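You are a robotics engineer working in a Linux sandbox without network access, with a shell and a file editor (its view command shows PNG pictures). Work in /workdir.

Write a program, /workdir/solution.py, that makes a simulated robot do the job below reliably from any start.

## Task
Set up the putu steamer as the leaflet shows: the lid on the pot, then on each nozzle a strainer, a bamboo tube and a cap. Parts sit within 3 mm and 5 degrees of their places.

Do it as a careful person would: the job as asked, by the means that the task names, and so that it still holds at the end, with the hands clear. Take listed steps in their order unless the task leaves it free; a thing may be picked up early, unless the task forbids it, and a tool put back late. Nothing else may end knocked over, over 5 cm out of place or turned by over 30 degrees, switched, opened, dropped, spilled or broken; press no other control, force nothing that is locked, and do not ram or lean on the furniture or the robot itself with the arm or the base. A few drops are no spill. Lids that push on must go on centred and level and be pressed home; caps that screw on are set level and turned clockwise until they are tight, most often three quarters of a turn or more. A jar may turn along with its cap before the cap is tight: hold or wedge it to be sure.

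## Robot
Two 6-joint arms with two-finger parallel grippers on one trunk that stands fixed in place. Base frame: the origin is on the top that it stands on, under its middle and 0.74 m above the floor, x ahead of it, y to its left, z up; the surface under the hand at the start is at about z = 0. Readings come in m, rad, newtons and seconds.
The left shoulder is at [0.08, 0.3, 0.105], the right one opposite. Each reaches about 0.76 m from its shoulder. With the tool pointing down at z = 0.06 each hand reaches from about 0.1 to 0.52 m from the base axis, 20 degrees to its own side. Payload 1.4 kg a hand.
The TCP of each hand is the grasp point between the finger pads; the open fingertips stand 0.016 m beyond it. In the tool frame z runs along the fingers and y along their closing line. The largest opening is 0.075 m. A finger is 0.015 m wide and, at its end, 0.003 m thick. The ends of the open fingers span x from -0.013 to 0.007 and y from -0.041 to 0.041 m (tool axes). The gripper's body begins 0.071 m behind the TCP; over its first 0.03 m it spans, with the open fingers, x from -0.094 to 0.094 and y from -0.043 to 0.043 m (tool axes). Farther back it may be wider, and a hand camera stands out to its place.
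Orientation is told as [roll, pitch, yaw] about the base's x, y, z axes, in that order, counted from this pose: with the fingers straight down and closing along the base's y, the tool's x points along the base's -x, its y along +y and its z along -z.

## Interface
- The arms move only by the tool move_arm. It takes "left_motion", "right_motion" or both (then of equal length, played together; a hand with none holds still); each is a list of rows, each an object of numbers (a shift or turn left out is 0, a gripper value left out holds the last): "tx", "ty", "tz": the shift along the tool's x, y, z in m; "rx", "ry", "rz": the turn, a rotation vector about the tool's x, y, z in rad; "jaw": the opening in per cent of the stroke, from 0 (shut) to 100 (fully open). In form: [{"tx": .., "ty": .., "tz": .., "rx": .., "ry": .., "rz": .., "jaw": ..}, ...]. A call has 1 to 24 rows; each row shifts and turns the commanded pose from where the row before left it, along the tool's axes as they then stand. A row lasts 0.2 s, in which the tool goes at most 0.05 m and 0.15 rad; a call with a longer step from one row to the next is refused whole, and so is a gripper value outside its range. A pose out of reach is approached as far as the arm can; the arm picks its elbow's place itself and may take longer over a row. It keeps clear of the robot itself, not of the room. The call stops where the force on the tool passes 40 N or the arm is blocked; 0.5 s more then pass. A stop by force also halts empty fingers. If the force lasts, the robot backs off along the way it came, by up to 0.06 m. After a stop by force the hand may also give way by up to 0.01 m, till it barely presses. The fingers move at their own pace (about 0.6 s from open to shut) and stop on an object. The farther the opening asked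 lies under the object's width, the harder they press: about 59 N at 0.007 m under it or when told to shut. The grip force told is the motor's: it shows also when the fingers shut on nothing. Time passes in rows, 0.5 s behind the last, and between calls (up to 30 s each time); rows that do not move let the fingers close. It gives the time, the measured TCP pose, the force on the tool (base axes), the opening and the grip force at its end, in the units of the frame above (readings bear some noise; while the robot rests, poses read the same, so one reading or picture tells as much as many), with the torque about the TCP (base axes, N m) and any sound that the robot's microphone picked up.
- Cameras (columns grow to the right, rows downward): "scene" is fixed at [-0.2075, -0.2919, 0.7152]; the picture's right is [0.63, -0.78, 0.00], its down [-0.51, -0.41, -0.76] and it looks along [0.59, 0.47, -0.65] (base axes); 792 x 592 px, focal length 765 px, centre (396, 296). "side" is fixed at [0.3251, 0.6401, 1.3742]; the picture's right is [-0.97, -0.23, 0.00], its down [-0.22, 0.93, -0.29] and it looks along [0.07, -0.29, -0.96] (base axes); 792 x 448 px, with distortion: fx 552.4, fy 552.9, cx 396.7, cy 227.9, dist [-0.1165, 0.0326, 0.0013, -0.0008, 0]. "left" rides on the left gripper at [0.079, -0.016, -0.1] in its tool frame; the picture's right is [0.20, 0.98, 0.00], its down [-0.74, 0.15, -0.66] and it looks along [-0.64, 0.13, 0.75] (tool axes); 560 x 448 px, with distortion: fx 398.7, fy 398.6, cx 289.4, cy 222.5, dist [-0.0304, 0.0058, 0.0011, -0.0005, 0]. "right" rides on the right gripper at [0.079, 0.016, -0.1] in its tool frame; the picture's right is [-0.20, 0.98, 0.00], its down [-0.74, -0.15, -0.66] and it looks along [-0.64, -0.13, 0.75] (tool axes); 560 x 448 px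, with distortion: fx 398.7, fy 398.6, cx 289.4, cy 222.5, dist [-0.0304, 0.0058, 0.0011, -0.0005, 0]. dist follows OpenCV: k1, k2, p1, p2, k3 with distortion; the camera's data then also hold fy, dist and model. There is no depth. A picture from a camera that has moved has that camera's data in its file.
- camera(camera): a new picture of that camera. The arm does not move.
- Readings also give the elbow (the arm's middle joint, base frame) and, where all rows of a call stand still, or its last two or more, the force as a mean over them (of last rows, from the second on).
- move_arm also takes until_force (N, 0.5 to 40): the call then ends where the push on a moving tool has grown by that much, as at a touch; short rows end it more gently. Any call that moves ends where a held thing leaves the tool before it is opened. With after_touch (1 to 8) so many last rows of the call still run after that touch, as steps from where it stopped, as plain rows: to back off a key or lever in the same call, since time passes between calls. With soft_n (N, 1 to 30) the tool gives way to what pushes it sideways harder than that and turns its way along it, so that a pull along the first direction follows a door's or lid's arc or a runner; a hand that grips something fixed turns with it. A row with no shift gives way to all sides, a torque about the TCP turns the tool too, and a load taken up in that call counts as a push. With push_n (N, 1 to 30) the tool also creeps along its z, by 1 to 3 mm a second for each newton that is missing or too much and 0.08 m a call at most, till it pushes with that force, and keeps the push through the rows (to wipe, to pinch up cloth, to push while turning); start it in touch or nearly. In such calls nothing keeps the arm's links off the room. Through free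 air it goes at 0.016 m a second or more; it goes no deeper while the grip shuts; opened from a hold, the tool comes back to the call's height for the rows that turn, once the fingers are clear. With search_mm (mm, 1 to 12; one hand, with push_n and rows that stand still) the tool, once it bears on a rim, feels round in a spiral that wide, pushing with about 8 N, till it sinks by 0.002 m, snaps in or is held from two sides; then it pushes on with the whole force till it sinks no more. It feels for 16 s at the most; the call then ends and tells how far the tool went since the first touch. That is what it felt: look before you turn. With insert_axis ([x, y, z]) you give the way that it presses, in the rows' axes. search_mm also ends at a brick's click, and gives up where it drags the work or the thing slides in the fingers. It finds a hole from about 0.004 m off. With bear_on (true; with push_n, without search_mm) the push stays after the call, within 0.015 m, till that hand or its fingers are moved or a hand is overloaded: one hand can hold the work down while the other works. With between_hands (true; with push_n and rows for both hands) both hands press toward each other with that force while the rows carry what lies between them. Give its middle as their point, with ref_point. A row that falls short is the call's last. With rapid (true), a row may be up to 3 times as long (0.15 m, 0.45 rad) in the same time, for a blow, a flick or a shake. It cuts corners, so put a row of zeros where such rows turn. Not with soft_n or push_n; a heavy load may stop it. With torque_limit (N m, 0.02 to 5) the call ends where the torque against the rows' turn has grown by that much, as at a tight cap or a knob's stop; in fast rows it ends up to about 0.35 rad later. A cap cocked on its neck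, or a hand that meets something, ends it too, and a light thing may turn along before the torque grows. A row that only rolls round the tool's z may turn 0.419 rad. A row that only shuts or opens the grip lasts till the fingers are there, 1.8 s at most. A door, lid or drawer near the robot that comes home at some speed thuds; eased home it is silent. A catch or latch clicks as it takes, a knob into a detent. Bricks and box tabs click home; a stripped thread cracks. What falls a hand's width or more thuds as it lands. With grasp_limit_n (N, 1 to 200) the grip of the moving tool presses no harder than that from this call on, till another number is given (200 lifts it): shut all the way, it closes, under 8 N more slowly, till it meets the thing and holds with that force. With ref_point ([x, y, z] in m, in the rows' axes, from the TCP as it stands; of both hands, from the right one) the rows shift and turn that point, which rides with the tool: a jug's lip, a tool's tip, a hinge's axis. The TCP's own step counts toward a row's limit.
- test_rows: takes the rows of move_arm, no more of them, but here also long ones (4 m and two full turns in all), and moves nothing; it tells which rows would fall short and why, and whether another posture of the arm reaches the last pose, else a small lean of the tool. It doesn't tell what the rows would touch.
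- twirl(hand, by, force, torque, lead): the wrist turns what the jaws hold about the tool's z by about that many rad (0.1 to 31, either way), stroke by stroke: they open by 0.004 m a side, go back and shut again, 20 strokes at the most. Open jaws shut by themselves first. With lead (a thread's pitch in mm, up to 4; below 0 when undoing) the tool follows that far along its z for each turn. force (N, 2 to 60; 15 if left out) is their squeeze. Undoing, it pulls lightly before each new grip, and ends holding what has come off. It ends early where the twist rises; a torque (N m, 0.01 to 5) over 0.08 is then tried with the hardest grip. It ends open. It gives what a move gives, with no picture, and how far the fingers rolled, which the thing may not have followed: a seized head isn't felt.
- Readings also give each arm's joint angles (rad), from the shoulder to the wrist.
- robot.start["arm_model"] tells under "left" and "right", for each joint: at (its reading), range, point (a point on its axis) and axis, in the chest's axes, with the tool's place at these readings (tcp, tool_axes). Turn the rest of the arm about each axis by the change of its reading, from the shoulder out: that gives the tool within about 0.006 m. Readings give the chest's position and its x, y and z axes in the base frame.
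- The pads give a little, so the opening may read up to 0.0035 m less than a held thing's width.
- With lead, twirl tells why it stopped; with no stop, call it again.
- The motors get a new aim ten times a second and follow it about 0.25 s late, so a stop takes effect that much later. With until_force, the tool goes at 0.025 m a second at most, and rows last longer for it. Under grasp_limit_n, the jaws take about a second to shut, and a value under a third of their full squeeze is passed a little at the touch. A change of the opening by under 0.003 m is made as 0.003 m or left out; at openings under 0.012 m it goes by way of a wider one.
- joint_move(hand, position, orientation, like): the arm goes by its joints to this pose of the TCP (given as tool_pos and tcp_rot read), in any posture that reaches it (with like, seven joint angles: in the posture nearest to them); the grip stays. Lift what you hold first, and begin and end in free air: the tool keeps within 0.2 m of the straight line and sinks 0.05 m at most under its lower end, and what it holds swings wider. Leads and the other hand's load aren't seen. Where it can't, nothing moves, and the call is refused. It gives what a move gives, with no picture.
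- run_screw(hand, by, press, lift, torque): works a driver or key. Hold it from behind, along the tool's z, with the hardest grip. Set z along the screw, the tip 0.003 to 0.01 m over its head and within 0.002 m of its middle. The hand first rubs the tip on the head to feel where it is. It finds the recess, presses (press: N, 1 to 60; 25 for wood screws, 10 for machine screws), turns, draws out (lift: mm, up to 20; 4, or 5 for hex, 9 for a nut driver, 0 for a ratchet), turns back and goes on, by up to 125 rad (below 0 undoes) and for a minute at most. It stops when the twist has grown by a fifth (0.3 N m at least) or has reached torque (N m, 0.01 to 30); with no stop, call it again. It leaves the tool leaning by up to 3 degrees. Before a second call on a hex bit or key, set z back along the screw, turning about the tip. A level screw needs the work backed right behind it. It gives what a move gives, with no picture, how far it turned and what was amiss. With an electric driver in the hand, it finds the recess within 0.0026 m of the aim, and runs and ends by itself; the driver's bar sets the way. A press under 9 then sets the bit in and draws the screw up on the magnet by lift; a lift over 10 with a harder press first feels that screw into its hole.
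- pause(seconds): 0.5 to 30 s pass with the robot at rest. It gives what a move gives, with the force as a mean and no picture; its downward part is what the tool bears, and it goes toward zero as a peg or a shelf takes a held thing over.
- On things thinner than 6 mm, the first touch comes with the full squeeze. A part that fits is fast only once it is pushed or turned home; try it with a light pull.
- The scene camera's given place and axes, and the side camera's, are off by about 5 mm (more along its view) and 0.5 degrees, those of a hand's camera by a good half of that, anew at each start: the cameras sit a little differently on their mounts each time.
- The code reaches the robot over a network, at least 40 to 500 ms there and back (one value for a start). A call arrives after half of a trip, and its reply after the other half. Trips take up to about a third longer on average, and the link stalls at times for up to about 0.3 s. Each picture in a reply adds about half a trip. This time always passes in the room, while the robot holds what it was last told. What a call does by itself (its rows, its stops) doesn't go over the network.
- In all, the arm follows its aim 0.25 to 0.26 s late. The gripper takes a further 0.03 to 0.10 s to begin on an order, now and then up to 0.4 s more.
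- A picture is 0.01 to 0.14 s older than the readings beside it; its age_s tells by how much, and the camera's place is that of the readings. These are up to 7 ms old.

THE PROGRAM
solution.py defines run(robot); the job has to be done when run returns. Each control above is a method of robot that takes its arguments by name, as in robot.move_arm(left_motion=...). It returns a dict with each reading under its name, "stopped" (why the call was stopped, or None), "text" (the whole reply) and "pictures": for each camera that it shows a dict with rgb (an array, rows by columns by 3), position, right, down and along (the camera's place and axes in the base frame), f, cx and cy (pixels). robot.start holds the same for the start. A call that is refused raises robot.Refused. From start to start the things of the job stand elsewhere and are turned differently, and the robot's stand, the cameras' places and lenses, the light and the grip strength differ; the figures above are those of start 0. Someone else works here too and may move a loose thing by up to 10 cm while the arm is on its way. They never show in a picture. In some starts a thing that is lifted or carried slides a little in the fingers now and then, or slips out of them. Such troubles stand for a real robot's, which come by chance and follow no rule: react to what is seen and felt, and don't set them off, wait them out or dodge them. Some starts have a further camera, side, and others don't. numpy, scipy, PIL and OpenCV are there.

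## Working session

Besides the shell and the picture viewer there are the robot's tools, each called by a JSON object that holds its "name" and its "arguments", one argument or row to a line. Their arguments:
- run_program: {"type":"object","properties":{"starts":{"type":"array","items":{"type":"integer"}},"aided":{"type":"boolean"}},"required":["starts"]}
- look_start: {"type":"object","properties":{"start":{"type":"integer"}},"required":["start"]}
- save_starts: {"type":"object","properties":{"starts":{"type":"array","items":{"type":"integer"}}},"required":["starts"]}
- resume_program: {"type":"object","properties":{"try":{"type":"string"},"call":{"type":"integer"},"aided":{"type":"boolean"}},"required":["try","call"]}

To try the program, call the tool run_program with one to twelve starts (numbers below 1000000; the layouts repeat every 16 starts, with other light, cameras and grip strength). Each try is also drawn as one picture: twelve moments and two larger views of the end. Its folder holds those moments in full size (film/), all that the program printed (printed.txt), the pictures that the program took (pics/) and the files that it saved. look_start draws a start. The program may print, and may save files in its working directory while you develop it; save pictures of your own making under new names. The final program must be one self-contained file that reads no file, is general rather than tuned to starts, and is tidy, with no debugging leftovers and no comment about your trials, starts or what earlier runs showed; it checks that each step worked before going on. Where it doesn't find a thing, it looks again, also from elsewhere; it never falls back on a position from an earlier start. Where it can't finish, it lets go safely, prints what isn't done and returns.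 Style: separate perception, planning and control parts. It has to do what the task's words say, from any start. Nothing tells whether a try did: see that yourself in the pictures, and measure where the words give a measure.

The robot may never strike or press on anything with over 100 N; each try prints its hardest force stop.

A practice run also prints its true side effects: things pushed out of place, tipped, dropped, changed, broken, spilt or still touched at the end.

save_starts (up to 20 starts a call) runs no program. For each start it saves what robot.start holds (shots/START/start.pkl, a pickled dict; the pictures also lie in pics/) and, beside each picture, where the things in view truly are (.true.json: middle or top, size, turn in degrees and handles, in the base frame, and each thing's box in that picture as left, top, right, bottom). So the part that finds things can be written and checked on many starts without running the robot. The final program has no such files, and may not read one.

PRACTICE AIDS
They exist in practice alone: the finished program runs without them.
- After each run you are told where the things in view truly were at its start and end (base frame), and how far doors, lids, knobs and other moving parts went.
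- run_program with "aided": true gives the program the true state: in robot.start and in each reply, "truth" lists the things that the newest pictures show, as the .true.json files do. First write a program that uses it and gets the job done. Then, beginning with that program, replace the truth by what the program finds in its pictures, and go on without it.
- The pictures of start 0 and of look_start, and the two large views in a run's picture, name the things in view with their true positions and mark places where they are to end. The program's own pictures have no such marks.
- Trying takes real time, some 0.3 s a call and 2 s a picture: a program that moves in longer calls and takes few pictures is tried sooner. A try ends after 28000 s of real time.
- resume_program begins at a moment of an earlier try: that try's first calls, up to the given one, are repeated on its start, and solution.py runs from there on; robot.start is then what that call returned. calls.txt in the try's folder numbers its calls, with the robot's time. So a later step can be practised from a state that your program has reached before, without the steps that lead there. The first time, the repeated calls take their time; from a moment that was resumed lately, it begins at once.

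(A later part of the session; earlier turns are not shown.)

```bash
cd /workdir/dev; cat src/j_job.py
```

```text
# ======================================================================================================
# The job
# ======================================================================================================

REST = np.array([0, -0.55, 1.8, 1.4, np.pi / 2, 0])
STEP_LIMIT = 45
SETBACK_LIMIT = 10


class Job:
    """Works through the leaflet's steps, going by what is seen to be in place."""

    def __init__(self, robot):
        self.robot = robot
        self.world = World(robot.start)
        self.sight = Sight(robot, self.world)
        self.hands = [Hand(robot, self.world, arm) for arm in self.world.arms.values()]
        self.hand = self.hands[0]
        self.views = {hand: 0 for hand in self.hands}

    # --- the order of work ---

    def do(self):
        """Does the job as far as it can be done, and leaves the hands empty and clear."""
        self.begin()
        setbacks, most = 0, 0
        for _ in range(STEP_LIMIT):
            try:
                if self.step():
                    return
            except Trouble as trouble:
                print("Setback:", trouble)
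                setbacks += 1
                self.recover()
            placed = sum(bool(thing.seat) for thing in self.world.things)
            if placed > most:
                setbacks, most = 0, placed
                self.forget_failures()
            if setbacks >= SETBACK_LIMIT:
                break
            for hand in self.hands:
                hand.planner.whim = 0.3 * max(setbacks - 1, 0)
        with contextlib.suppress(Trouble):
            self.rest()

    def step(self):
        """Does the next thing that is needed. Tells whether the job is done."""
        self.survey()
        part, seats = self.next_step()
        if part:
            self.fill(part, seats)
            return False
        self.inspect()
        self.rest()
        self.sight.look_round()
        return not self.next_step()[0]

    def forget_failures(self):
        for hand in self.hands:
            hand.planner.failures.clear()

    @contextlib.contextmanager
    def trying_at(self, place):
        """Notes it if the hand at work fails at a place."""
        try:
            yield
        except Trouble:
            self.hand.planner.failures.append(place)
            raise

    def undone(self):
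        """The parts that aren't in their places."""
        lacking = {part: part.count - sum(bool(thing.seat) for thing in self.world.of(part))
                   for part in (LID, STRAINER, TUBE, CAP)}
        return [f"{count} of {part.count} {part.name}s" if part.count > 1 else f"the {part.name}"
                for part, count in lacking.items() if count]

    def placed(self, part, nozzle=None):
        return next((thing for thing in self.world.of(part) if thing.seat and thing.seat.nozzle == nozzle), None)

    def next_step(self):
        """The kind of part that comes next, and the seats that still lack one."""
        pots, lid = self.world.of(POT), self.placed(LID)
        if not lid:
            return LID, [Seat(pot, [0, 0, 67 * MM], 8 * MM) for pot in pots[:1]]
        for part in (STRAINER, TUBE, CAP):
            seats = []
            for nozzle, (x, y) in enumerate(MM * NOZZLES):
                if self.placed(part, nozzle):
                    continue
                if part is STRAINER:
                    seats.append(Seat(lid, [x, y, 23 * MM], 8 * MM, [lid.carrier], nozzle))
                elif part is TUBE:
                    seats.append(Seat(lid, [x, y, 11 * MM], 25 * MM, [lid.carrier, self.placed(STRAINER, nozzle)], nozzle))
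                else:
                    seats.append(Seat(self.placed(TUBE, nozzle), [0, 0, 72 * MM], 8 * MM, [], nozzle))
            if seats:
                return part, seats
        return None, []

    def fill(self, part, seats):
        """Puts one part on one of some seats, or else brings one a step closer to that."""
        self.sight.look_round()
        things = [thing for thing in self.world.loose(part) if thing.confirmed]
        if not things or not seats:
            raise Trouble(f"no {part.name} is found" if seats else "the pot isn't found")
        strays = [thing for thing in things if thing.position[2] > 0.05]
        awkward = self.awkward_things() if part in (TUBE, CAP) else []
        for choice in (strays, [thing for thing in awkward if thing.part is part], awkward, things):
            plan = self.onward_plan([thing for thing in choice if thing.part is part], seats) or self.relay_plan(choice, seats)
            if plan:
                return self.carry_out(plan)
        for thing, hand in itertools.product(things, self.hands):
            if hand.planner.raking(thing) is not None:
                self.switch_to(hand)
                with self.trying_at(thing.position):
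                    return self.rake(thing)
        self.forget_failures()
        raise Trouble(f"no {part.name} can be reached")

    # --- choosing a hand, a thing, a grip and a target ---

    @property
    def main_hand(self):
        """The left hand, unless the right one is a good deal nearer to the pot."""
        return self.hands[any(pot.position[1] < -0.12 for pot in self.world.of(POT))]

    def awkward_things(self):
        """The tubes and caps that the growing steamer would make hard to get at."""
        return [thing for thing in self.world.loose(TUBE) + self.world.loose(CAP)
                if thing.confirmed and not thing.fallen and self.main_hand.planner.ease(thing) < AWKWARD]

    def direct_plan(self, things, targets):
        """A plan for one of some things and the first target that allows one; the main hand comes first."""
        for hand in sorted(self.hands, key=lambda hand: hand is not self.main_hand):
            found = [(hand.planner.grip(thing, targets), thing) for thing in things]
            found = [(targets.index(entry[2]), -entry[0], Plan(hand, thing, *entry[1:])) for entry, thing in found if entry]
            if found:
                return min(found, key=lambda entry: entry[:2])[2]
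        return None

    def onward_plan(self, things, seats):
        """A plan that seats a thing, the far seats first, or else turns a fallen one towards upright."""
        origin = self.main_hand.arm.model.origin
        plan = self.direct_plan([thing for thing in things if not thing.fallen],
                                sorted(seats, key=lambda seat: -flat_distance(seat.place, origin)))
        for thing in things:
            if thing.fallen and not plan:
                leans = [max(lean_of(thing.frame()) - turn * DEG, 0) for turn in (92, 78)]
                leans += [np.pi - lean for lean in leans if thing.part is TUBE]
                places = self.handy_places(thing)
                plan = self.direct_plan([thing], [Spot(place, lean) for lean in leans for place in places])
        return plan

    def handy_places(self, thing):
        """Free places on the table at a good distance from the nearer arm, on the side of a thing."""
        origin = min((hand.arm.model.origin for hand in self.hands), key=lambda at: flat_distance(at, thing.position))
        toward = (origin + 0.3 * unit((thing.position - origin) * [1, 1, 0])) * [1, 1, 0]
        return self.hand.planner.free_places(thing, toward)[:60:6]

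    def relay_plan(self, things, seats):
        """A plan that moves a thing to a place on the table from which it is easier to go on with it."""
        for thing in things:
            plan = self.turning_plan(thing, seats) if thing.fallen else self.shifting_plan(thing, seats)
            if plan:
                return plan
        return None

    def shifting_plan(self, thing, seats):
        """A plan that moves a standing thing to where the main hand gets at it well."""
        planner, spots, due = self.main_hand.planner, [], thing.part is self.next_step()[0]
        for place in planner.free_places(thing, (thing.position + seats[0].place) / 2)[:180:3]:
            with thing.imagined(standing(place)):
                if (len(spots) < 8 and (thing.part is LID or planner.ease(thing) > HANDY)
                        and (not due or planner.grip(thing, seats))):
                    spots.append(Spot(place, 0.0))
        return self.direct_plan([thing], spots)

    def turning_plan(self, thing, seats):
        """A plan that lays a fallen thing down again in such a way that it can then be turned upright."""
        for place in self.handy_places(thing):
            spot = Spot(place, lean_of(thing.frame()))
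            plan = self.direct_plan([thing], [spot])
            if not plan:
                continue
            tools, worth = plan.hand.planner.placings(thing, thing.handle, spot, plan.grip, HEADINGS)
            for index in np.argsort(-worth)[:min((worth > 0).sum(), 9):3]:
                with thing.imagined(tools[index] @ inverse(plan.grip)):
                    if self.onward_plan([thing], seats):
                        spot.headings = HEADINGS[index] + DEG * np.array([0, -5, 5])
                        return plan
        return None

    # --- looking ---

    def begin(self):
        """Takes in the first pictures, and draws both hands back from the work."""
        for name in [*self.world.fixed, *self.world.arms]:
            self.sight.look(name, self.robot.start)
        for hand in self.hands:
            arm = hand.arm
            with contextlib.suppress(Trouble):
                hand.move(hand.straight(hand.planner.retreat()), 0.6)
                self.sight.look(arm.side)
                hand.travel(REST)
                self.sight.look(arm.side)
            arm.parked = arm.joints
        self.sight.look_round()

    def survey(self):
        """Looks from place to place until all parts are found and the arm's errors are known."""
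        world, sight, hand = self.world, self.sight, self.hand
        interest = {}
        for _ in range(8):
            self.audit()
            things = [thing for thing in world.things if not world.bears(thing) or thing.part is LID]
            unsure = [not thing.confirmed or thing.misses > 0 for thing in things]
            missing = any(len(world.of(part)) < part.count for part in PARTS)
            if not any(unsure) and not missing and self.views[hand] >= 3:
                return
            targets = np.vstack([SEARCH_GRID] + [carry(thing.frame(), [0, 0, thing.part.patch[1]]) for thing in things])
            weights = [(1.0 if doubt else 0.15) * interest.get(thing, 1) for thing, doubt in zip(things, unsure)]
            posture, quality = hand.planner.viewpoint(
                targets, np.r_[5 * missing * sight.promise / sight.promise.sum(), weights])
            sight.promise *= 1 - 0.7 * quality[:len(SEARCH_GRID)]
            for thing, share in zip(things, quality[len(SEARCH_GRID):]):
                interest[thing] = interest.get(thing, 1) * (1 - 0.7 * share)
            hand.travel(posture, FULL_OPENING)
            sight.look(hand.arm.side)
            self.views[hand] += 1
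            if self.views[hand] == 3:
                sight.leaflet_merit = 0.0
            if missing:
                sight.look_round()
        sight.upset |= missing
        self.audit()

    def inspect(self):
        """Looks at the finished steamer from close by."""
        hand = self.hand
        with contextlib.suppress(Trouble):
            tops = np.array([carry(thing.frame(), thing.part.middle) for thing in self.world.of(CAP) + self.world.of(TUBE)])
            hand.travel(hand.planner.viewpoint(tops, np.ones(len(tops)))[0], FULL_OPENING)
            self.sight.look(hand.arm.side)
        self.audit()

    def audit(self):
        """Counts as placed what is seen to sit in its seat, and no longer what is seen to have left it."""
        for thing in list(self.world.things):
            if thing.seat and not self.world.bears(thing):
                if thing.misses > 3 and thing.part is not LID:
                    self.sight.lose_fallen(thing)
                elif not thing.seat.bears(thing):
                    thing.seat = None
                    thing.put(thing.frame(), spreads(2, 2, 2, 2))
        part, seats = self.next_step()
        for seat in seats:
            for thing in [thing for thing in self.world.loose(part) if thing.confirmed and seat.bears(thing)][:1]:
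                self.assign(thing, seat)
                self.fix(thing, seat)

    def check(self, thing):
        """Looks with the hand's camera; a thing has to be where it was, unless it is hidden. Tells which it is."""
        verdict = self.sight.look(self.hand.arm.side).get(thing)
        if verdict not in ("seen", "hidden") or thing not in self.world.things:
            raise Trouble(f"the {thing.part.name} isn't where it was")
        return verdict == "seen"

    def watch(self, thing):
        """Looks how a thing lies in the fingers, where it may have slid."""
        thing.loosen(1, 0.5, 1, 1)
        seen = self.check(thing)
        if thing.part is LID or not seen or any(lid.misses for lid in self.world.of(LID)):
            self.sight.look_round()

    @staticmethod
    def assign(thing, seat):
        """Expects a thing at a seat."""
        frame = seat.frame() @ standing([0, 0, 0], yaw_of(inverse(seat.frame()) @ thing.frame()))
        thing.put(frame, spreads(3, 0.01 if thing.part.round else 5, 2.5, 3), seat.base)

    @staticmethod
    def fix(thing, seat):
        """Counts a thing as placed."""
        thing.level(seat.offset[2, 3])
        thing.seat, thing.misses = seat, 0

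    # --- handling ---

    def rest(self):
        self.hand.travel(REST)
        self.hand.arm.parked = self.hand.arm.joints

    def switch_to(self, hand):
        if hand is not self.hand:
            self.rest()
            self.hand = hand
            self.survey()

    def carry_out(self, plan):
        self.switch_to(plan.hand)
        with self.trying_at(plan.thing.position):
            self.take(plan.thing, plan.grip)
        with self.trying_at(plan.target.place):
            (self.put if isinstance(plan.target, Seat) else self.lay)(plan.thing, plan.target)

    def take(self, thing, grip):
        """Takes a thing and lifts it clear."""
        hand, arm, part, handle = self.hand, self.hand.arm, thing.part, thing.handle
        hand.travel(arm.solve(backed_off(thing.frame() @ grip, handle)), wide_opening(handle))
        if not self.check(thing):
            self.sight.look_round()
        if thing not in self.world.things or hand.planner.pickings(thing, grip[None])[0] < 0:
            raise Trouble(f"the planned grip on the {part.name} doesn't fit any more")
        hand.settle(backed_off(thing.frame() @ grip, handle), 3 * MM)
        hand.move(hand.straight(raised(thing.frame() @ grip, 3 * MM)), 0.3, until_force=12)
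        self.check(thing)
        if hand.settle(thing.frame() @ grip, 1.2 * MM) > 6 * MM:
            raise Trouble(f"the fingers don't get round the {part.name}")
        hand.handle, hand.taken_from = handle, thing.position * [1, 1, 0]
        hand.set_opening(0, grasp_limit_n=200 if part is LID else 30)
        if not hand.grips():
            thing.misses += 1
            raise Trouble(f"the fingers haven't closed on the {part.name}")
        lifted = hand.straight(raised(arm.tool(), (45 if thing.position[2] > 0.05 else 25) * MM))
        thing.put(thing.frame(), spreads(1, 1, 1.5, 0.7), arm)
        arm.load = part.mass
        hand.move([arm.joints, *lifted], 0.25)
        self.watch(thing)

    def bring(self, thing, target, headroom=15 * MM):
        """Carries the thing in the hand over a target. Returns how the tool's pose there follows from a height."""
        hand = self.hand
        worth = hand.planner.placings(thing, hand.handle, target, inverse(thing.local()), target.headings)[1]
        if worth.max() < 0:
            raise Trouble(f"the {thing.part.name} can't be put down there as it lies in the fingers")

        def above(height):
            return raised(target.tools(thing.part, inverse(thing.local()), target.headings[worth.argmax()]), height)

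        hand.travel(hand.arm.solve(above(target.depth + headroom)))
        return above

    def put(self, thing, seat):
        """Seats the thing in the hand, lets go and checks the result."""
        hand, arm, part = self.hand, self.hand.arm, thing.part

        def check_seat():
            for other in seat.near:
                if other not in self.world.things or other.misses > 2:
                    raise Trouble(f"the {other.part.name} isn't where it was")

        def miss():
            self.watch(thing)
            check_seat()
            return seat.miss(thing)

        check_seat()
        above = self.bring(thing, seat, (20 if part is LID else 15) * MM)
        miss()
        # A heavy part drifts outwards as its weight comes off the soft arm.
        aim = 2.7 * MM * part.mass * unit((arm.model.origin - thing.position) * [1, 1, 0])
        for reach in MM * np.array([4, 6, 8, 10] if part is LID else [3, 4, 5]):
            for _ in range(4):
                hand.settle(shifted(above(seat.depth + 4 * MM), aim))
                aside, _, lean = miss()
                if np.linalg.norm(aside - aim) < 1.2 * MM and lean < 1.2 * DEG:
                    break
            hand.move(hand.straight(shifted(above(-3 * MM), aim)), 0.12)
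            aside, height, _ = miss()
            if height > 2.3 * MM:
                hand.wiggle(shifted(above(-3 * MM), -np.clip(1.5 * aside, -reach, reach)), reach)
                self.world.jolt(0.5)
                height = miss()[1]
            if height <= 2.3 * MM:
                return self.release(thing, seat)
            aim = np.clip(aim - 0.5 * aside, -2 * MM, 2 * MM)
            hand.move(hand.straight(raised(arm.tool(), 10 * MM)), 0.2)
        raise Trouble(f"the {part.name} doesn't go into its seat")

    def let_go(self):
        """Opens the fingers, after the arm has stopped bearing what they hold."""
        hand, arm = self.hand, self.hand.arm
        heavy, arm.load = arm.load > 0.2, 0.0
        if heavy:
            hand.play([arm.joints], 0.2)
        hand.set_opening(narrow_opening(hand.handle))

    def release(self, thing, seat):
        """Lets go of a thing on its seat, backs off and checks how it sits."""
        hand = self.hand
        self.let_go()
        self.assign(thing, seat)
        hand.move(hand.straight(backed_off(hand.arm.tool(), hand.handle)), 0.3)
        self.check(thing)
        if not seat.bears(thing):
            raise Trouble(f"the {thing.part.name} doesn't sit right")
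        self.fix(thing, seat)

    def lay(self, thing, spot):
        """Puts the thing in the hand on the table, and looks how it has come to rest."""
        hand = self.hand
        above = self.bring(thing, spot)
        thing.loosen(1, 0.5, 1, 1)
        self.sight.look(hand.arm.side)
        hand.settle(above(5 * MM), 2 * MM)
        hand.move(hand.straight(above(-2 * MM)), 0.12)
        self.let_go()
        if thing.part is STRAINER and abs(lean_of(thing.frame()) - STRAINER.falls[0]) < 10 * DEG:
            # It stays on its edge, and a new sighting from above wouldn't tell its faces apart.
            thing.put(thing.frame(), spreads(4, 4, 3, 2))
        else:
            self.sight.lose(thing)
        hand.move(hand.straight(backed_off(hand.arm.tool(), hand.handle)), 0.3)
        self.sight.look(hand.arm.side)
        self.sight.look_round()

    def rake(self, thing):
        """Moves a thing that no grip reaches a little way, with the tips of the shut fingers."""
        hand = self.hand
        for _ in range(2):
            way = hand.planner.raking(thing)
            if way is None:
                raise Trouble(f"the {thing.part.name} can't be reached")
            hand.travel(hand.arm.solve(way[0]), 0.0)
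            self.check(thing)
        press = (8 + 20 * thing.part.mass) * MM
        hand.settle(way[0], 1.5 * MM)
        hand.move(hand.straight(raised(way[1], -press)), 0.15)
        hand.move(hand.straight(raised(way[2], -press)), 0.12)
        self.sight.lose(thing)
        hand.move(hand.straight(way[3]), 0.3)
        self.sight.look_round()

    def set_down(self, thing):
        """Puts the thing in the hand back on the table, as near as can be to where it was, and upright if it can be."""
        hand, planner = self.hand, self.hand.planner
        if not self.world.of(POT):
            # The pot may now stand anywhere, so it is looked for before the hand comes down.
            with contextlib.suppress(Trouble):
                self.bring(thing, Spot(hand.taken_from, 0.0), CRUISE)
            self.sight.look_round()
        places = [hand.taken_from, *planner.free_places(thing, hand.taken_from)[:90:2]]
        leans = [0.0, lean_of(thing.frame()), *DEG * np.arange(10, 100, 10)]
        for least, lean, place in itertools.product((1.2, 0), leans, places):
            spot = Spot(place, lean)
            if planner.placings(thing, hand.handle, spot, inverse(thing.local()), HEADINGS)[1].max() > least:
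                return self.lay(thing, spot)
        raise Trouble(f"there is no place to set the {thing.part.name} down")

    def recover(self):
        """Brings the hand back to free air, empty."""
        hand, arm = self.hand, self.hand.arm
        thing = self.world.held(arm)

        def holding():
            return thing and thing is self.world.held(arm) and hand.grips()

        self.world.jolt(2)
        for _ in range(3):
            if holding():
                hand.venture(raised(arm.tool(), (30 if thing.position[2] > 0.05 else 15) * MM), 0.2)
                self.sight.look(arm.side)
            if holding():
                with contextlib.suppress(Trouble):
                    return self.set_down(thing)
        if holding():
            hand.venture(raised(arm.tool(), -thing.position[2]), 0.2, until_force=5)
        if thing and thing is self.world.held(arm):
            self.sight.lose_fallen(thing)
            with contextlib.suppress(Trouble):
                self.let_go()
            self.suspect_seats(thing)
        for other in self.world.things:
            if other.carrier and not other.seat:
                other.put(other.frame(), spreads(3, 3, 3, 3))
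        if arm.tool()[2, 3] < 0.21:
            hand.venture(backed_off(arm.tool(), TUBE.handle), 0.3)
        self.sight.look(arm.side)
        self.sight.look_round()

    def suspect_seats(self, fallen):
        """A thing that fell close to a free seat may have landed there."""
        part, seats = self.next_step()
        for seat in seats:
            if part is fallen.part and flat_distance(seat.place, fallen.position) < part.radius + 20 * MM:
                frame = standing(seat.place + [0, 0, 3 * MM], yaw_of(fallen.frame()))
                self.world.things.append(Thing(part, self.world.belief, frame, spreads(6, 0.01 if part.round else 10, 5, 5)))


def run(robot):
    job = Job(robot)
    job.do()
    undone = job.undone()
    print("Not in place: " + ", ".join(undone) + "." if undone else "The steamer is set up.")
```

```bash
cd /workdir/dev; cat src/i_hand.py; cat hook.py; cat t17.py; cat lib.py; cat vl.py
```

```text
# ======================================================================================================
# Control
# ======================================================================================================

class Hand:
    """Moves one arm and its gripper. The joints are soft, so the arm is told to go beyond where it is to be."""

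    COMPLIANCE = np.array([0.013, 0.013, 0.013, 0.09, 0.09, 0.09])
    ROW_SHIFT, ROW_TURN, ROWS = 0.045, 0.135, 21
    BLOCKED = 11 * MM  # friction alone doesn't leave the tool as far off as this

    def __init__(self, robot, world, arm):
        self.robot, self.arm, self.planner = robot, arm, Planner(world, arm)
        self.told = None
        self.trim = np.zeros(6)
        self.handle = self.taken_from = None

    def grips(self):
        """Whether the fingers are as far apart as the handle is wide that they were closed on."""
        return abs(self.arm.opening + 1.5 * MM - self.handle.width) < 3.5 * MM

    def call(self, control, **arguments):
        """Makes a call that moves this arm. Returns why it stopped early, if it did."""
        arm = self.arm
        try:
            reply = getattr(self.robot, control)(**arguments)
        except self.robot.Refused as refusal:
            raise Trouble(f"the {arm.side} arm refused a move: {refusal}") from refusal
        arm.note(read_pose(reply, arm.side))
        arm.opening = reply[arm.side + "_finger_gap"]
        short = "out of reach" in reply["text"]
        astray = self.told is not None and self.lag() > (10 if short else 45) * MM
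        if reply["stopped"] or short or astray:
            self.told = None
        return reply["stopped"] or (f"the {arm.side} arm hasn't got to where it was sent" if astray else None)

    def lag(self):
        """How far the tool is from where it should have come to."""
        tools = self.arm.model.tool(np.array([self.told, self.order(self.arm.joints)]) - self.trim)
        return np.linalg.norm(tools[0, :3, 3] - tools[1, :3, 3])

    def order(self, joints):
        """What to tell the joints so that they come to these readings."""
        model = self.arm.model
        return joints + self.trim + self.COMPLIANCE * (model.torques(joints, 0) - model.torques(joints, self.arm.load))

    def anchor(self):
        """Tells the arm its pose outright, so that later rows start from a known command."""
        self.told, self.trim = None, np.zeros(6)
        model = self.arm.model
        told = np.clip(self.order(self.arm.joints), model.LOW + 0.01, model.HIGH - 0.01)
        tool = model.tool(told)
        angles = Rotation.from_matrix(tool[:3, :3] @ TOOL_DOWN).as_euler("xyz")
        self.call("joint_move", hand=self.arm.side, position=tool[:3, 3].tolist(), orientation=angles.tolist(),
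                  like=np.insert(told, 2, 0).tolist())
        self.told = told

    def play(self, postures, pace=1.0, opening=None, **options):
        """Moves evenly through some postures, starting and ending gently. Returns why it stopped early, if it did."""
        model = self.arm.model
        if np.isnan(postures).any() or model.leeway(np.array(postures)[-1]) < -0.05:
            raise Trouble(f"a pose is out of the {self.arm.side} arm's reach")
        known = self.told is not None
        corners = np.vstack([self.told if known else self.order(self.arm.joints), self.order(np.array(postures))])
        path = np.vstack([np.linspace(a, b, 12, endpoint=False) for a, b in zip(corners, corners[1:])] + [corners[-1]])
        tools = model.tool(path)
        sizes = np.linalg.norm(step_between(tools[:-1], tools[1:]).reshape(-1, 2, 3), axis=-1)
        length = np.r_[0, np.cumsum((sizes / [self.ROW_TURN, self.ROW_SHIFT]).max(axis=1) + 1e-9)]
        calls = int(length[-1] / pace * np.pi / 2 / (self.ROWS - 2)) + 1
        count = int(length[-1] / pace * np.pi / 2 / calls) + 2
        for call in range(calls):
            marks = (call + (1 - np.cos(np.linspace(0, np.pi, count + 1))) / 2) / calls * length[-1]
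            told = np.array([np.interp(marks, length, angles) for angles in path.T]).T
            tools = model.tool(told)
            rows = [dict(zip(("rx", "ry", "rz", "tx", "ty", "tz"), step.tolist()))
                    for step in step_between(tools[:-1], tools[1:])]
            if opening is not None:
                rows[0]["jaw"] = 100 * opening / FULL_OPENING
            self.told = told[-1]
            stopped = self.call("move_arm", **{self.arm.side + "_motion": rows + [{}] * 2}, **options)
            known = known and self.told is not None
            if not known:
                self.told = None
            if stopped:
                return stopped
        return None

    def move(self, postures, pace=1.0, **options):
        stopped = self.play(postures, pace, **options)
        if stopped:
            raise Trouble(stopped)
        if self.arm.load and not self.grips():
            raise Trouble(f"the {self.arm.side} hand has lost what it held")

    def travel(self, goal, opening=None):
        """Goes to a posture by a clear way."""
        if np.isnan(goal).any():
            raise Trouble(f"a pose is out of the {self.arm.side} arm's reach")
        if self.told is None:
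            self.anchor()
        if opening is not None and opening < self.arm.opening:
            self.set_opening(opening)
        postures, roomy = self.planner.route(goal, max(self.arm.opening, opening or 0))
        self.trim = np.zeros(6)
        self.move(postures[1:], 0.3 if not roomy else 0.5 if self.arm.load else 0.9, opening=opening)

    def straight(self, tool):
        """Postures along the straight way to a pose of the tool."""
        return self.arm.solve(blend(self.arm.tool(), tool, [0.25, 0.5, 0.75, 1]))

    def venture(self, tool, pace, **options):
        """Goes straight towards a pose, as far as the arm reaches and nothing stops it."""
        way = self.straight(tool)
        with contextlib.suppress(Trouble):
            self.play([self.arm.joints, *way[np.cumprod(self.arm.model.leeway(way) > 0) > 0]], pace, **options)

    def settle(self, tool, tolerance=0.8 * MM):
        """Goes to a pose that is close by, and makes up for what the joints' friction leaves. Returns what
        distance is left."""
        goal = self.arm.solve(tool)
        self.move(self.straight(tool), 0.3)
        for _ in range(4):
            miss = tool[:3, 3] - self.arm.tool()[:3, 3]
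            if not tolerance < np.linalg.norm(miss * [1, 1, 0.6]) < self.BLOCKED:
                break
            self.trim = self.trim + 0.7 * np.clip(goal - self.arm.joints, -0.03, 0.03)
            self.move([goal], 0.3)
        return np.linalg.norm(tool[:3, 3] - self.arm.tool()[:3, 3])

    def wiggle(self, tool, reach):
        """Circles level about a pose, outwards and back, so that a part on a rim finds its way in."""
        shares = np.linspace(0, 1, 25)[1:]
        radii = reach * np.minimum(1, 4 * np.minimum(shares, 1 - shares))
        offsets = radii[:, None] * carry(standing([0, 0, 0], 4 * np.pi * shares), [1, 0, 0])
        self.move(self.arm.solve(shifted(tool, offsets)), 0.12)

    def set_opening(self, opening, **options):
        rows = [{"jaw": 100 * opening / FULL_OPENING}]
        self.call("move_arm", **{self.arm.side + "_motion": rows}, **options)


# ---------------- development hook ----------------
import pickle as _pk, io as _io, time as _tm, traceback as _tb, os as _os
_CONST={n:globals()[n] for n in ('POT','LID','STRAINER','TUBE','CAP','LEAFLET')}
class _P(_pk.Pickler):
    def persistent_id(s,o):
        if isinstance(o,type) and globals().get(o.__name__) is o and o.__module__==World.__module__: return o.__name__
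        for n,v in _CONST.items():
            if o is v: return n
def _dumps(o):
    b=_io.BytesIO(); _P(b).dump(o); return b.getvalue()
_NOSIDE=False
_L={'f':None,'n':0,'t':0,'truth':[],'calls':0}
def _log(*a): print(*a,file=_L['f'],flush=True)
_NAME={'putu pot':POT,'nozzle lid':LID,'brass strainer':STRAINER,'bamboo tube':TUBE,'wooden cap':CAP}
def _v(x,k=1e3,n=1): return '['+' '.join(f'{a*k:.{n}f}' for a in np.ravel(x))+']'
class _R:
    def __init__(s,r):
        s.r=r; s.start=r.start; s.Refused=r.Refused
        if _NOSIDE: s.start=dict(r.start,pictures={k:v for k,v in r.start['pictures'].items() if k!='side'})
    def __getattr__(s,name):
        def f(**k):
            _L['calls']+=1; r=getattr(s.r,name)(**k)
            if 'time_s' in r: _L['t']=r['time_s']
            if name=='camera': _L['truth']=r.get('truth',[])
            _L['reply']=r
            return r
        return f
def _err(th):
    c=carry(th.frame(),th.part.middle); T=[t for t in _L['truth'] if _NAME.get(t['name']) is th.part]
    if not T: return ''
    t=min(T,key=lambda t:np.linalg.norm(c-t['centre'])); return _v(c-t['centre'],n=0)+(f"t{t['tilt']:.0f}" if t.get('tilt') else '')
_look=Sight.look
def _look2(s,name,reply=None):
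    if reply is None: reply=s.robot.camera(camera=name)
    else: _L['truth']=s.robot.start.get('truth',[])
    data=reply['pictures'][name]
    _L['n']+=1; _L['v']=[]; t0=_tm.process_time()
    open(f"looks/{_L['n']:03d}.pkl",'wb').write(_dumps(dict(name=name,data=data,world=s.world,palettes=s.palettes,truth=_L['truth'],merit=s.leaflet_merit,sight={k:v for k,v in s.__dict__.items() if k!='robot'})))
    old=list(s.world.things); r=_look(s,name,reply)
    _log(f"  #{_L['n']} {name} c{_L['calls']} {_tm.process_time()-t0:.1f}s",*[f'{a}{_err(th) if r.get(th)=="seen" else ""}' for th,a in _L['v']],*[f'NEW:{th.part.name[:3]}{_v(th.position,1,2)}{"L%.0f"%(lean_of(th.frame())/DEG) if lean_of(th.frame())>.05 else ""}{_err(th)}' for th in s.world.things if th not in old],*[f'DEL:{th.part.name[:3]}{_v(th.position,1,2)}' for th in old if th not in s.world.things])
    return r
Sight.look=_look2
_follow=View.follow
def _follow2(s,th):
    s.last=None; s.world.belief.surprise=-1; r=_follow(s,th); f=s.last
    if f is not None and (r!='hidden' or s.arm and f.count>20) or r=='gone':
        _L['v'].append((th,f"{th.part.name[:3]}{'*' if isinstance(th.carrier,Arm) else ''}:{'' if r=='seen' else r.upper()}"+(f"{f.support:.2f}"+(f"s{f.spots}" if f.spots else '')+(f"x{s.world.belief.surprise:.0f}" if s.world.belief.surprise>15 else '') if f else '')))
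    return r
View.follow=_follow2
_call=Hand.call
_DROP={}
_D={'th':None,'n':0,'rng':None}
def _drop(s,control,k):
    th=s.planner.world.held(s.arm); key=s.arm.side+'_motion'
    if not th or not s.arm.load or control!='move_arm' or not _DROP.get(th.part.name) or th.fallen: return None
    if _D['th'] is not th: _D.update(th=th,n=int(_D['rng'].integers(8,42)))
    rows=k[key]
    if _D['n']>=len(rows): _D['n']-=len(rows); return None
    i=_D['n']; rows=[dict(r) for r in rows[:i+3]]+[{}]; rows[i]['jaw']=min(100,100*(s.arm.opening+.008)/.075); _DROP[th.part.name]-=1; _D['th']=None
    _call(s,control,**{key:rows[:24]}); _call(s,control,**{key:[{'jaw':0}]}); s.told=None; _log('INJECTED DROP',th.part.name)
    return 'the held thing left the tool (test)'
def _call2(s,control,**k):
    r=_drop(s,control,k) or _call(s,control,**k); a=s.arm; rows=k.get(a.side+'_motion',[]); rp=_L['reply']
    e='' if s.told is None else _v((a.model.tool(s.order(a.joints)-s.trim)-a.model.tool(s.told-s.trim))[:3,3])
    T=a.tool(); _log(f"    c{_L['calls']} {_L['t']:.0f}s {a.side[0]} {control[0]}{len(rows)} at{_v(T[:3,3],n=1)} t{np.degrees(np.arctan2(-T[2,0],-T[2,2])):.0f} err{e} F{_v(rp[a.side+'_wrist_force'],1,0)} gap{a.opening*1e3:.1f}",r or '')
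    return r
Hand.call=_call2
_miss=Seat.miss
def _miss2(s,th):
    r=_miss(s,th)
    if not th.seat and np.linalg.norm(r[0])<.03: _log(f'      miss {_v((inverse(standing(s.frame()[:3,3]))@th.frame())[:3,3])} lean {r[2]/DEG:.1f}')
    return r
Seat.miss=_miss2
def _wrap(cls,name):
    f=getattr(cls,name)
    def g(s,*a,**k):
        _log(f"{name}",*[f'{x.part.name}{_v(x.position,1,3)}' for x in a if isinstance(x,Thing)],*[x.name for x in a if isinstance(x,Part)],*[f'seat{x.nozzle}' for x in a if isinstance(x,Seat)],*[f'spot{_v(x.place,1,2)}L{x.lean/DEG:.0f}' for x in a if isinstance(x,Spot)],f"(cpu {_tm.process_time()-_L['t0']:.0f})")
        return f(s,*a,**k)
    setattr(cls,name,g)
for _n,_f in list(Job.__dict__.items()):
    if callable(_f) and _n not in ('__init__','placed','next_step','check','watch','do','grips','direct_plan','survey','switch_to','step','audit','undone','onward_plan','handy_places','carry_out','bring','let_go','forget_failures','awkward_things','relay_plan','trying_at') and not isinstance(_f,staticmethod): _wrap(Job,_n)
_init=Trouble.__init__
def _init2(s,*a): _init(s,*a); _log('TROUBLE',*a)
Trouble.__init__=_init2
_SHOVE=0
_fill=Job.fill
def _fill2(s,part,seats):
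    th=next((t for t in s.world.loose(part) if t.confirmed and t.on_side and t.position[2]<.02),None)
    if th and _D.get('shove',0)<_SHOVE:
        pot=s.world.of(POT)[0].position; keep=Planner.handiness
        Planner.handiness=lambda p,t,places:-np.linalg.norm((places-pot)[...,:2],axis=-1)
        try:
            if s.hand.planner.raking(th) is not None:
                _D['shove']=_D.get('shove',0)+1; _log('INJECTED SHOVE'); return s.rake(th)
            _D['shove']=99
        finally: Planner.handiness=keep
    return _fill(s,part,seats)
Job.fill=_fill2
_run=run
def run(robot):
    _os.makedirs('looks',exist_ok=True); _L.update(f=open('log.txt','w'),n=0,calls=0,t0=_tm.process_time())
    _D['rng']=np.random.default_rng(int(robot.start['pictures']['scene']['rgb'].sum()))
    try: _run(_R(robot))
    except BaseException: _log(_tb.format_exc()); raise
# replay whole looks with the present Sight
from t10 import *
def errs(w,truth):
    out=[]
    for th in w.things:
        c=carry(th.frame(),th.part.middle); T=[t for t in truth if NAME.get(t['name']) is th.part]
        if T and (th.carrier and th.part is not CAP or th.part is LID):
            t=min(T,key=lambda t:np.linalg.norm(c-t['centre'])); out.append((th,np.rint((c-t['centre'])*1e3).astype(int)))
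    return out
for a in sys.argv[1:]:
    run,n=a.split(':'); d=loadlook(run,n); j=jobat(run,n); t0=time.time()
    r=j.sight.look(d['name'],{'pictures':{d['name']:d['data']}})
    print(a,d['name'],f'{time.time()-t0:.1f}s',*[f"{th.part.name[:3]}{'*' if isinstance(th.carrier,Arm) else ''}:{r.get(th)}{e}L{lean_of(th.frame())/DEG:.0f}" for th,e in errs(j.world,d['truth']) if r.get(th)!='hidden'])
import glob, pickle, os, sys, time
for f in sorted(glob.glob('/workdir/dev/src/*.py')): exec(compile(open(f).read(),f,'exec'))
from crop import crop, grid
from base import fk, ik, IDX
np.set_printoptions(precision=4,suppress=True,linewidth=170)
def loadlog(run): return pickle.load(open(f'/workdir/runs/{run}/log.pkl','rb'))
def overlay(pic,items,size=400,full=False,text=''):
    U=[pic.project(carry(fr,np.vstack([m.outline(inverse(fr)[:3,3],np.linalg.norm(fr[:3,3])/pic.focal[0]*4)[0],m.spots]))) for m,fr in items]
    U=np.vstack(U) if U else np.zeros((0,2)); U=U[pic.contains(U,0)]
    if full or not len(U): c=np.array([pic.width,pic.height])/2; h=pic.width/2
    else: c=(U.min(0)+U.max(0))/2; h=(U.max(0)-U.min(0)).max()/2+8
    im=crop(pic.rgb,c,h,size)
    for u in (U-c+h)*size/(2*h): cv2.circle(im,tuple(int(round(x*16)) for x in u),14,(0,0,255),-1,cv2.LINE_AA,4)
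    cv2.putText(im,text,(3,14),0,.45,(255,255,255),1,cv2.LINE_AA); return im
class _U(pickle.Unpickler):
    def persistent_load(s,n): return globals()[n]
def loadlook(run,n):
    d='/workdir/runs/'+run.replace('.','_start')
    d=_U(open(f'{d}/looks/{int(n):03d}.pkl','rb')).load()
    for th in d['world'].things:
        if not hasattr(th,'attitude'): th.attitude=np.eye(4)
    for a in d['world'].arms.values():
        if not hasattr(a,'parked'): a.parked=REST
    for k,p in d['palettes'].items():
        if not hasattr(p,'samples'): p.samples=np.tile(p.table,(100,1))
    return d
# view looks: vl.py size cols run:n[:part] ...
from lib import *
def replay(run,n):
    d=loadlook(run,n); w=d['world']; pic=Picture(d['data']); arm=w.arms.get(d['name'])
    if arm: arm.note(pic.reported@inverse(arm.mount))
    return d,w,View(w,d['name'],pic,d['palettes'][d['name']])
if __name__=='__main__':
  ims=[]; size=int(sys.argv[1])
  for a in sys.argv[3:]:
    run,n,*p=a.split(':'); d,w,v=replay(run+'' if '_' in run else run,n); items=[]; txt=a+' '
    for th in sorted(w.things,key=lambda t:PARTS.index(t.part)):
        v.last=None; r=v.follow(th)
        if v.last is not None and (not p or p[0]=='all' or th.part.name.startswith(p[0])): items.append((th.part,v.last.frame)); txt+=f'{th.part.name[:3]}:{r[0]}{v.last.support:.2f} '
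    if p and p[0] not in('all','none') and items: items=[min(items,key=lambda i:np.linalg.norm(i[1][:3,3]))]
    im=overlay(v.picture,items,size,full=not p or p[0] in('all','none'),text=txt)
    ims.append(im[::-1,::-1].copy() if 0 else im)
  grid(ims,int(sys.argv[2]))
```

```bash
cd /workdir; head -c 7000 runs/021_start27/log.txt
```

```text
begin (cpu 0)
  #1 scene c0 2.6s NEW:pot[0.34 0.13 0.00][2 -1 -1] NEW:tub[0.26 -0.04 0.00][11 -3 0] NEW:tub[0.30 0.28 0.00][16 -11 0] NEW:cap[0.09 0.12 0.00][7 2 0] NEW:str[0.14 0.20 0.00][6 -3 -0]
  #2 side c0 2.0s pot:0.83[2 -1 -1] tub:0.64[11 -3 0] tub:0.75[16 -11 0] NEW:tub[0.42 -0.03 0.00][1 1 0] NEW:cap[0.13 -0.10 0.00][-2 2 0] NEW:cap[0.30 -0.15 0.00][-1 1 0] NEW:str[0.30 0.40 0.00][0 3 -0] NEW:str[0.47 0.41 0.00][-1 3 -0]
  #3 left c0 0.9s
  #4 right c0 0.4s
    c1 8s l m8 at[324.0 297.1 146.1] t-4 err[0.9 -0.4 -0.6] F[1 0 1] gap74.9 
  #5 left c2 1.3s pot:HIDDEN0.36 tub:0.57x36[-57 -6 -0] str:MISSED0.80s19x134 str:MISSED0.80s19x131
    c3 11s l j0 at[291.8 293.6 126.8] t-19 err F[-0 0 -0] gap74.9 
    c4 13s l m10 at[205.6 296.2 198.7] t13 err[0.7 -0.1 -0.1] F[-0 0 -1] gap74.9 
  #6 left c5 1.5s pot:HIDDEN0.42 tub:HIDDEN0.12 str:MISSED0.53 str:MISSED0.53 str:HIDDEN0.28
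    c6 17s r m8 at[232.3 -298.0 158.0] t-3 err[0.6 0.2 -0.2] F[0 -0 1] gap74.9 
  #7 right c7 0.5s cap:0.71[7 -1 0]
    c8 19s r j0 at[239.6 -299.6 162.6] t0 err F[-0 0 -1] gap74.9 
    c9 22s r m10 at[231.1 -301.5 233.6] t30 err[-0.9 0.2 -1.6] F[1 -1 -1] gap74.9 
  #8 right c10 0.4s
  #9 scene c11 2.1s pot:0.85[2 -1 -1] tub:0.88[11 -3 0] tub:0.89x24[-45 -3 -0] cap:0.86[7 2 0] str:1.00[6 -3 -0]
  #10 side c12 1.6s tub:0.71[11 -3 0] tub:0.70[1 1 0] cap:0.72[-2 2 0] cap:0.62[4 0 0] str:0.86[0 3 -0] str:0.86[-1 3 -0] NEW:lid[0.60 0.25 0.00][12 0 -1]
    c13 31s l m13 at[220.0 86.8 224.7] t20 err[-0.8 3.2 -2.4] F[-0 1 -1] gap74.9 
  #11 left c14 2.4s lid:HIDDEN0.56 pot:MISSED0.09 pot:MISSED0.09 tub:MISSED0.27 tub:MISSED0.26 tub:MISSED0.37 tub:MISSED0.40 cap:MISSED0.71 cap:MISSED0.59
    c15 37s l m10 at[92.0 140.1 153.9] t-3 err[2.5 -1.0 0.5] F[1 0 0] gap74.9 
  #12 left c16 1.5s pot:HIDDEN0.25 tub:MISSED0.31 tub:MISSED0.31 tub:HIDDEN0.23 cap:MISSED0.69 cap:MISSED0.64 cap:MISSED0.03 cap:MISSED0.37 str:MISSED0.93s17x63 str:MISSED0.93s17x60
    c17 45s l m22 at[471.0 290.7 153.4] t12 err[-0.5 -1.3 0.3] F[-2 -1 -0] gap74.9 
  #13 left c18 1.2s lid:GONE0.32 str:MISSED0.00 str:MISSED0.00 DEL:lid[0.60 0.25 0.00]
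    c19 51s l m13 at[363.6 86.0 145.8] t11 err[1.2 1.8 -1.6] F[1 -1 1] gap74.9 
    c20 54s l m13 at[153.4 -5.4 131.9] t10 err[1.9 1.7 -1.3] F[-0 -0 0] gap74.9 
  #14 left c21 2.7s pot:HIDDEN0.32 tub:MISSED0.27 tub:MISSED0.00 cap:MISSED0.32 cap:MISSED0.32 cap:MISSED0.45 cap:MISSED0.39
  #15 scene c22 2.5s cap:0.83[7 2 0] str:1.00[6 -3 -0] str:0.61[0 3 -0]
  #16 side c23 2.5s pot:0.78[2 -1 -1] tub:0.73[11 -3 0] tub:0.74[1 1 0] cap:0.59[3 1 0] str:0.85[0 3 -0] str:0.85[-1 3 -0] NEW:lid[0.60 0.26 0.00][8 4 -1]
    c24 67s l m17 at[270.2 260.6 144.1] t4 err[2.8 0.7 -0.0] F[1 1 1] gap74.9 
  #17 left c25 2.4s lid:HIDDEN0.59 pot:HIDDEN0.21 tub:HIDDEN0.38 str:MISSED0.92s19x129 str:MISSED0.94s19x127 str:MISSED0.26 str:MISSED0.25
    c26 73s l m7 at[220.5 225.0 168.4] t21 err[1.1 0.4 0.3] F[1 0 0] gap74.9 
  #18 left c27 1.7s lid:HIDDEN0.27 pot:HIDDEN0.25 tub:MISSED0.23 tub:MISSED0.53x93 str:0.64x31[74 4 -1]
    c28 79s l m12 at[425.2 286.0 163.3] t23 err[-0.7 -0.6 -0.4] F[-1 0 -0] gap74.9 
  #19 left c29 1.2s lid:MISSED0.29 lid:MISSED0.16
    c30 86s l m17 at[280.4 36.4 179.2] t14 err[1.4 1.0 -0.8] F[-0 0 -1] gap74.9 
  #20 left c31 3.5s pot:HIDDEN0.19 tub:HIDDEN0.22 tub:MISSED0.40 tub:MISSED0.38 cap:MISSED0.36 cap:MISSED0.36
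fill lid (cpu 43)
  #21 scene c32 1.7s pot:0.86[2 -1 -1] tub:0.86[11 -3 0] cap:0.82[7 2 0] str:1.00[6 -3 -0] NEW:str[0.26 0.40 0.00][-44 7 -0]
  #22 side c33 2.0s lid:0.73[8 4 -1] pot:0.85[2 -1 -1] tub:0.69[-12 1 -0] cap:0.79[-2 2 0] str:0.90[-44 7 -0] NEW:str[0.46 0.42 0.00][-13 7 -0] DEL:str[0.47 0.41 0.00]
TROUBLE no lid is found
recover (cpu 47)
    c34 96s l m10 at[282.2 38.7 232.1] t14 err[0.8 0.9 0.1] F[-1 0 -2] gap74.9 
  #23 left c35 1.7s pot:HIDDEN0.15 tub:MISSED0.39 tub:MISSED0.39 cap:MISSED0.26 cap:MISSED0.25
  #24 scene c36 2.0s pot:0.86[2 -1 -1] tub:0.86[11 -3 0] cap:0.82[7 2 0] str:0.95[6 -3 -0] str:1.00[-44 7 -0]
  #25 side c37 1.6s lid:0.72[8 4 -1] pot:0.83[2 -1 -1] tub:0.72[-10 2 -0] tub:0.74[1 1 0] str:0.94[-44 7 -0] NEW:str[0.46 0.42 0.00][-9 7 -0] DEL:str[0.46 0.42 0.00]
    c38 108s l m19 at[285.0 77.2 185.5] t17 err[0.4 0.2 1.0] F[1 0 0] gap74.9 
  #26 left c39 3.1s pot:HIDDEN0.18 tub:MISSED0.46 tub:MISSED0.47 tub:MISSED0.56 tub:MISSED0.77 cap:MISSED0.71x74 cap:MISSED0.46 cap:MISSED0.21 cap:MISSED0.21
    c40 116s l m16 at[259.0 151.8 182.1] t7 err[0.8 -0.6 0.6] F[-0 0 0] gap74.9 
    c41 120s l m16 at[237.9 196.2 174.6] t2 err[-0.2 -0.8 1.2] F[1 -0 1] gap74.9 
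  #27 left c42 2.5s lid:GONE0.51 pot:HIDDEN0.43 tub:MISSED0.42 tub:MISSED0.40 str:0.94x16[-47 17 -1] DEL:lid[0.60 0.26 0.00]
    c43 128s l m16 at[311.8 351.4 146.4] t9 err[-0.3 -1.2 1.8] F[0 -0 0] gap74.9 
  #28 left c44 1.1s tub:0.58x18[-25 8 -0] str:MISSED0.42 str:MISSED0.44
  #29 scene c45 1.9s pot:0.83[2 -1 -1] tub:0.86[11 -3 0] tub:0.88[-32 1 -0] cap:0.84[7 2 0] str:0.92[6 -3 -0] NEW:lid[0.56 0.24 0.00][-28 -8 -1]
  #30 side c46 1.5s lid:0.69[-28 -8 -1] pot:0.81[2 -1 -1] tub:0.66[11 -3 0] tub:0.59x24[-29 1 -0] tub:0.72[1 1 0] cap:0.77[-2 2 0] cap:0.69[-26 8 0] str:0.86[-32 11 -1] NEW:str[0.44 0.42 0.00][-33 15 -0] DEL:str[0.46 0.42 0.00]
    c47 138s l m18 at[390.5 294.5 158.4] t14 err[-1.5 0.2 -1.8] F[-0 1 1] gap74.9 
  #31 left c48 1.2s lid:HIDDEN0.18 str:0.48x30[-69 -32 -1]
    c49 144s l m15 at[246.7 133.6 153.1] t9 err[2.0 0.7 0.7] F[1 -0 1] gap74.9 
    c50 148s l m15 at[75.8 134.0 132.9] t2 err[0.4 -0.7 0.2] F[0 -1 1] gap74.9 
  #32 left c51 0.9s cap:MISSED0.82x77 cap:MISSED0.82x76 cap:MISSED0.77x82 cap:MISSED0.55x66 cap:GONE0.14 str:HIDDEN0.46 NEW:cap[0.10 0.15 0.00][10 38 0] DEL:cap[0.28 -0.14 0.00]
    c52 154s l m15 at[101.9 144.9 140.9] t2 err[0.2 -0.8 0.0] F[-0 -1 1] gap74.9 
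    c53 158s l m15 at[137.3 149.8 144.7] t-0 err[0.2 0.2 -0.2] F[0 -0 0] gap74.9 
  #33 left c54 2.1s pot:HIDDEN0.82x236 tub:HIDDEN0.35 cap:HIDDEN0.20 str:MISSED0.83s19x41 str:MISSED0.83s19x40 str:GONE0.45 NEW:str[0.13 0.24 0.00][-11 37 -0] DEL:str[0.40 0.38 -0.00]
    c55 165s l m17 at[246.8 68.1 181.7] t19 err[-1.7 1.6 -1.4] F[0 1 -1] gap74.9 
  #34 left c56 2.6s lid:HIDDEN0.20 pot:HIDDEN0.67x92 tub:MISSED0.45 tub:MISSED0.46 tub:MISSED0.73 tub:MISSED0.71
    c57 173s l m15 at[370.1 290.2 192.0] t22 err[-2.3 -0.0 -1.7] F[1 -1 0] gap74.9 
  #35 left c58 2.4s lid:MISSED0.38 lid:MISSED0.35 str:MISSED0.93x77 str:MISSED0.93x75
fill lid (cpu 80)
  #36 scene c59 2.2s lid:0.84[-28 -8 -1] pot:0.83[2 -1 -1] tub:0.86[11 -3 0] tub:0.89[-33 7 -0] cap:GONE0.12 str:GONE0.27 NEW:cap[0.06 0.12 0.00][-29 2 0] NEW:str[0.10 0.20 0.00][-34 5 -0] DEL:cap[0.09 0.12 0.00] DEL:cap[0.10 0.15 -0.00] DEL:str[0.13 0.24 0.00]
  #37 side c60 1.4s lid:0.73[-28 -8 -1] tub:0.67[11 -3 0] tub:0.72x23[-33 8 -0] tub:0.71[1 1 0] cap:0.72[-2 2 0] str:0.82[-35 17 -0] str:0.81[-33 15 -0] NEW:cap[0.27 -0.14 0.00][-33 13 0]
TROUBLE no lid is found
recover (cpu 84)
    c61 182s l m10 at[359.9 289.2 243.7] t22 err[-0.3 1.3 -2.0] F[-1 1 -1] gap74.9 
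  #38 le
```

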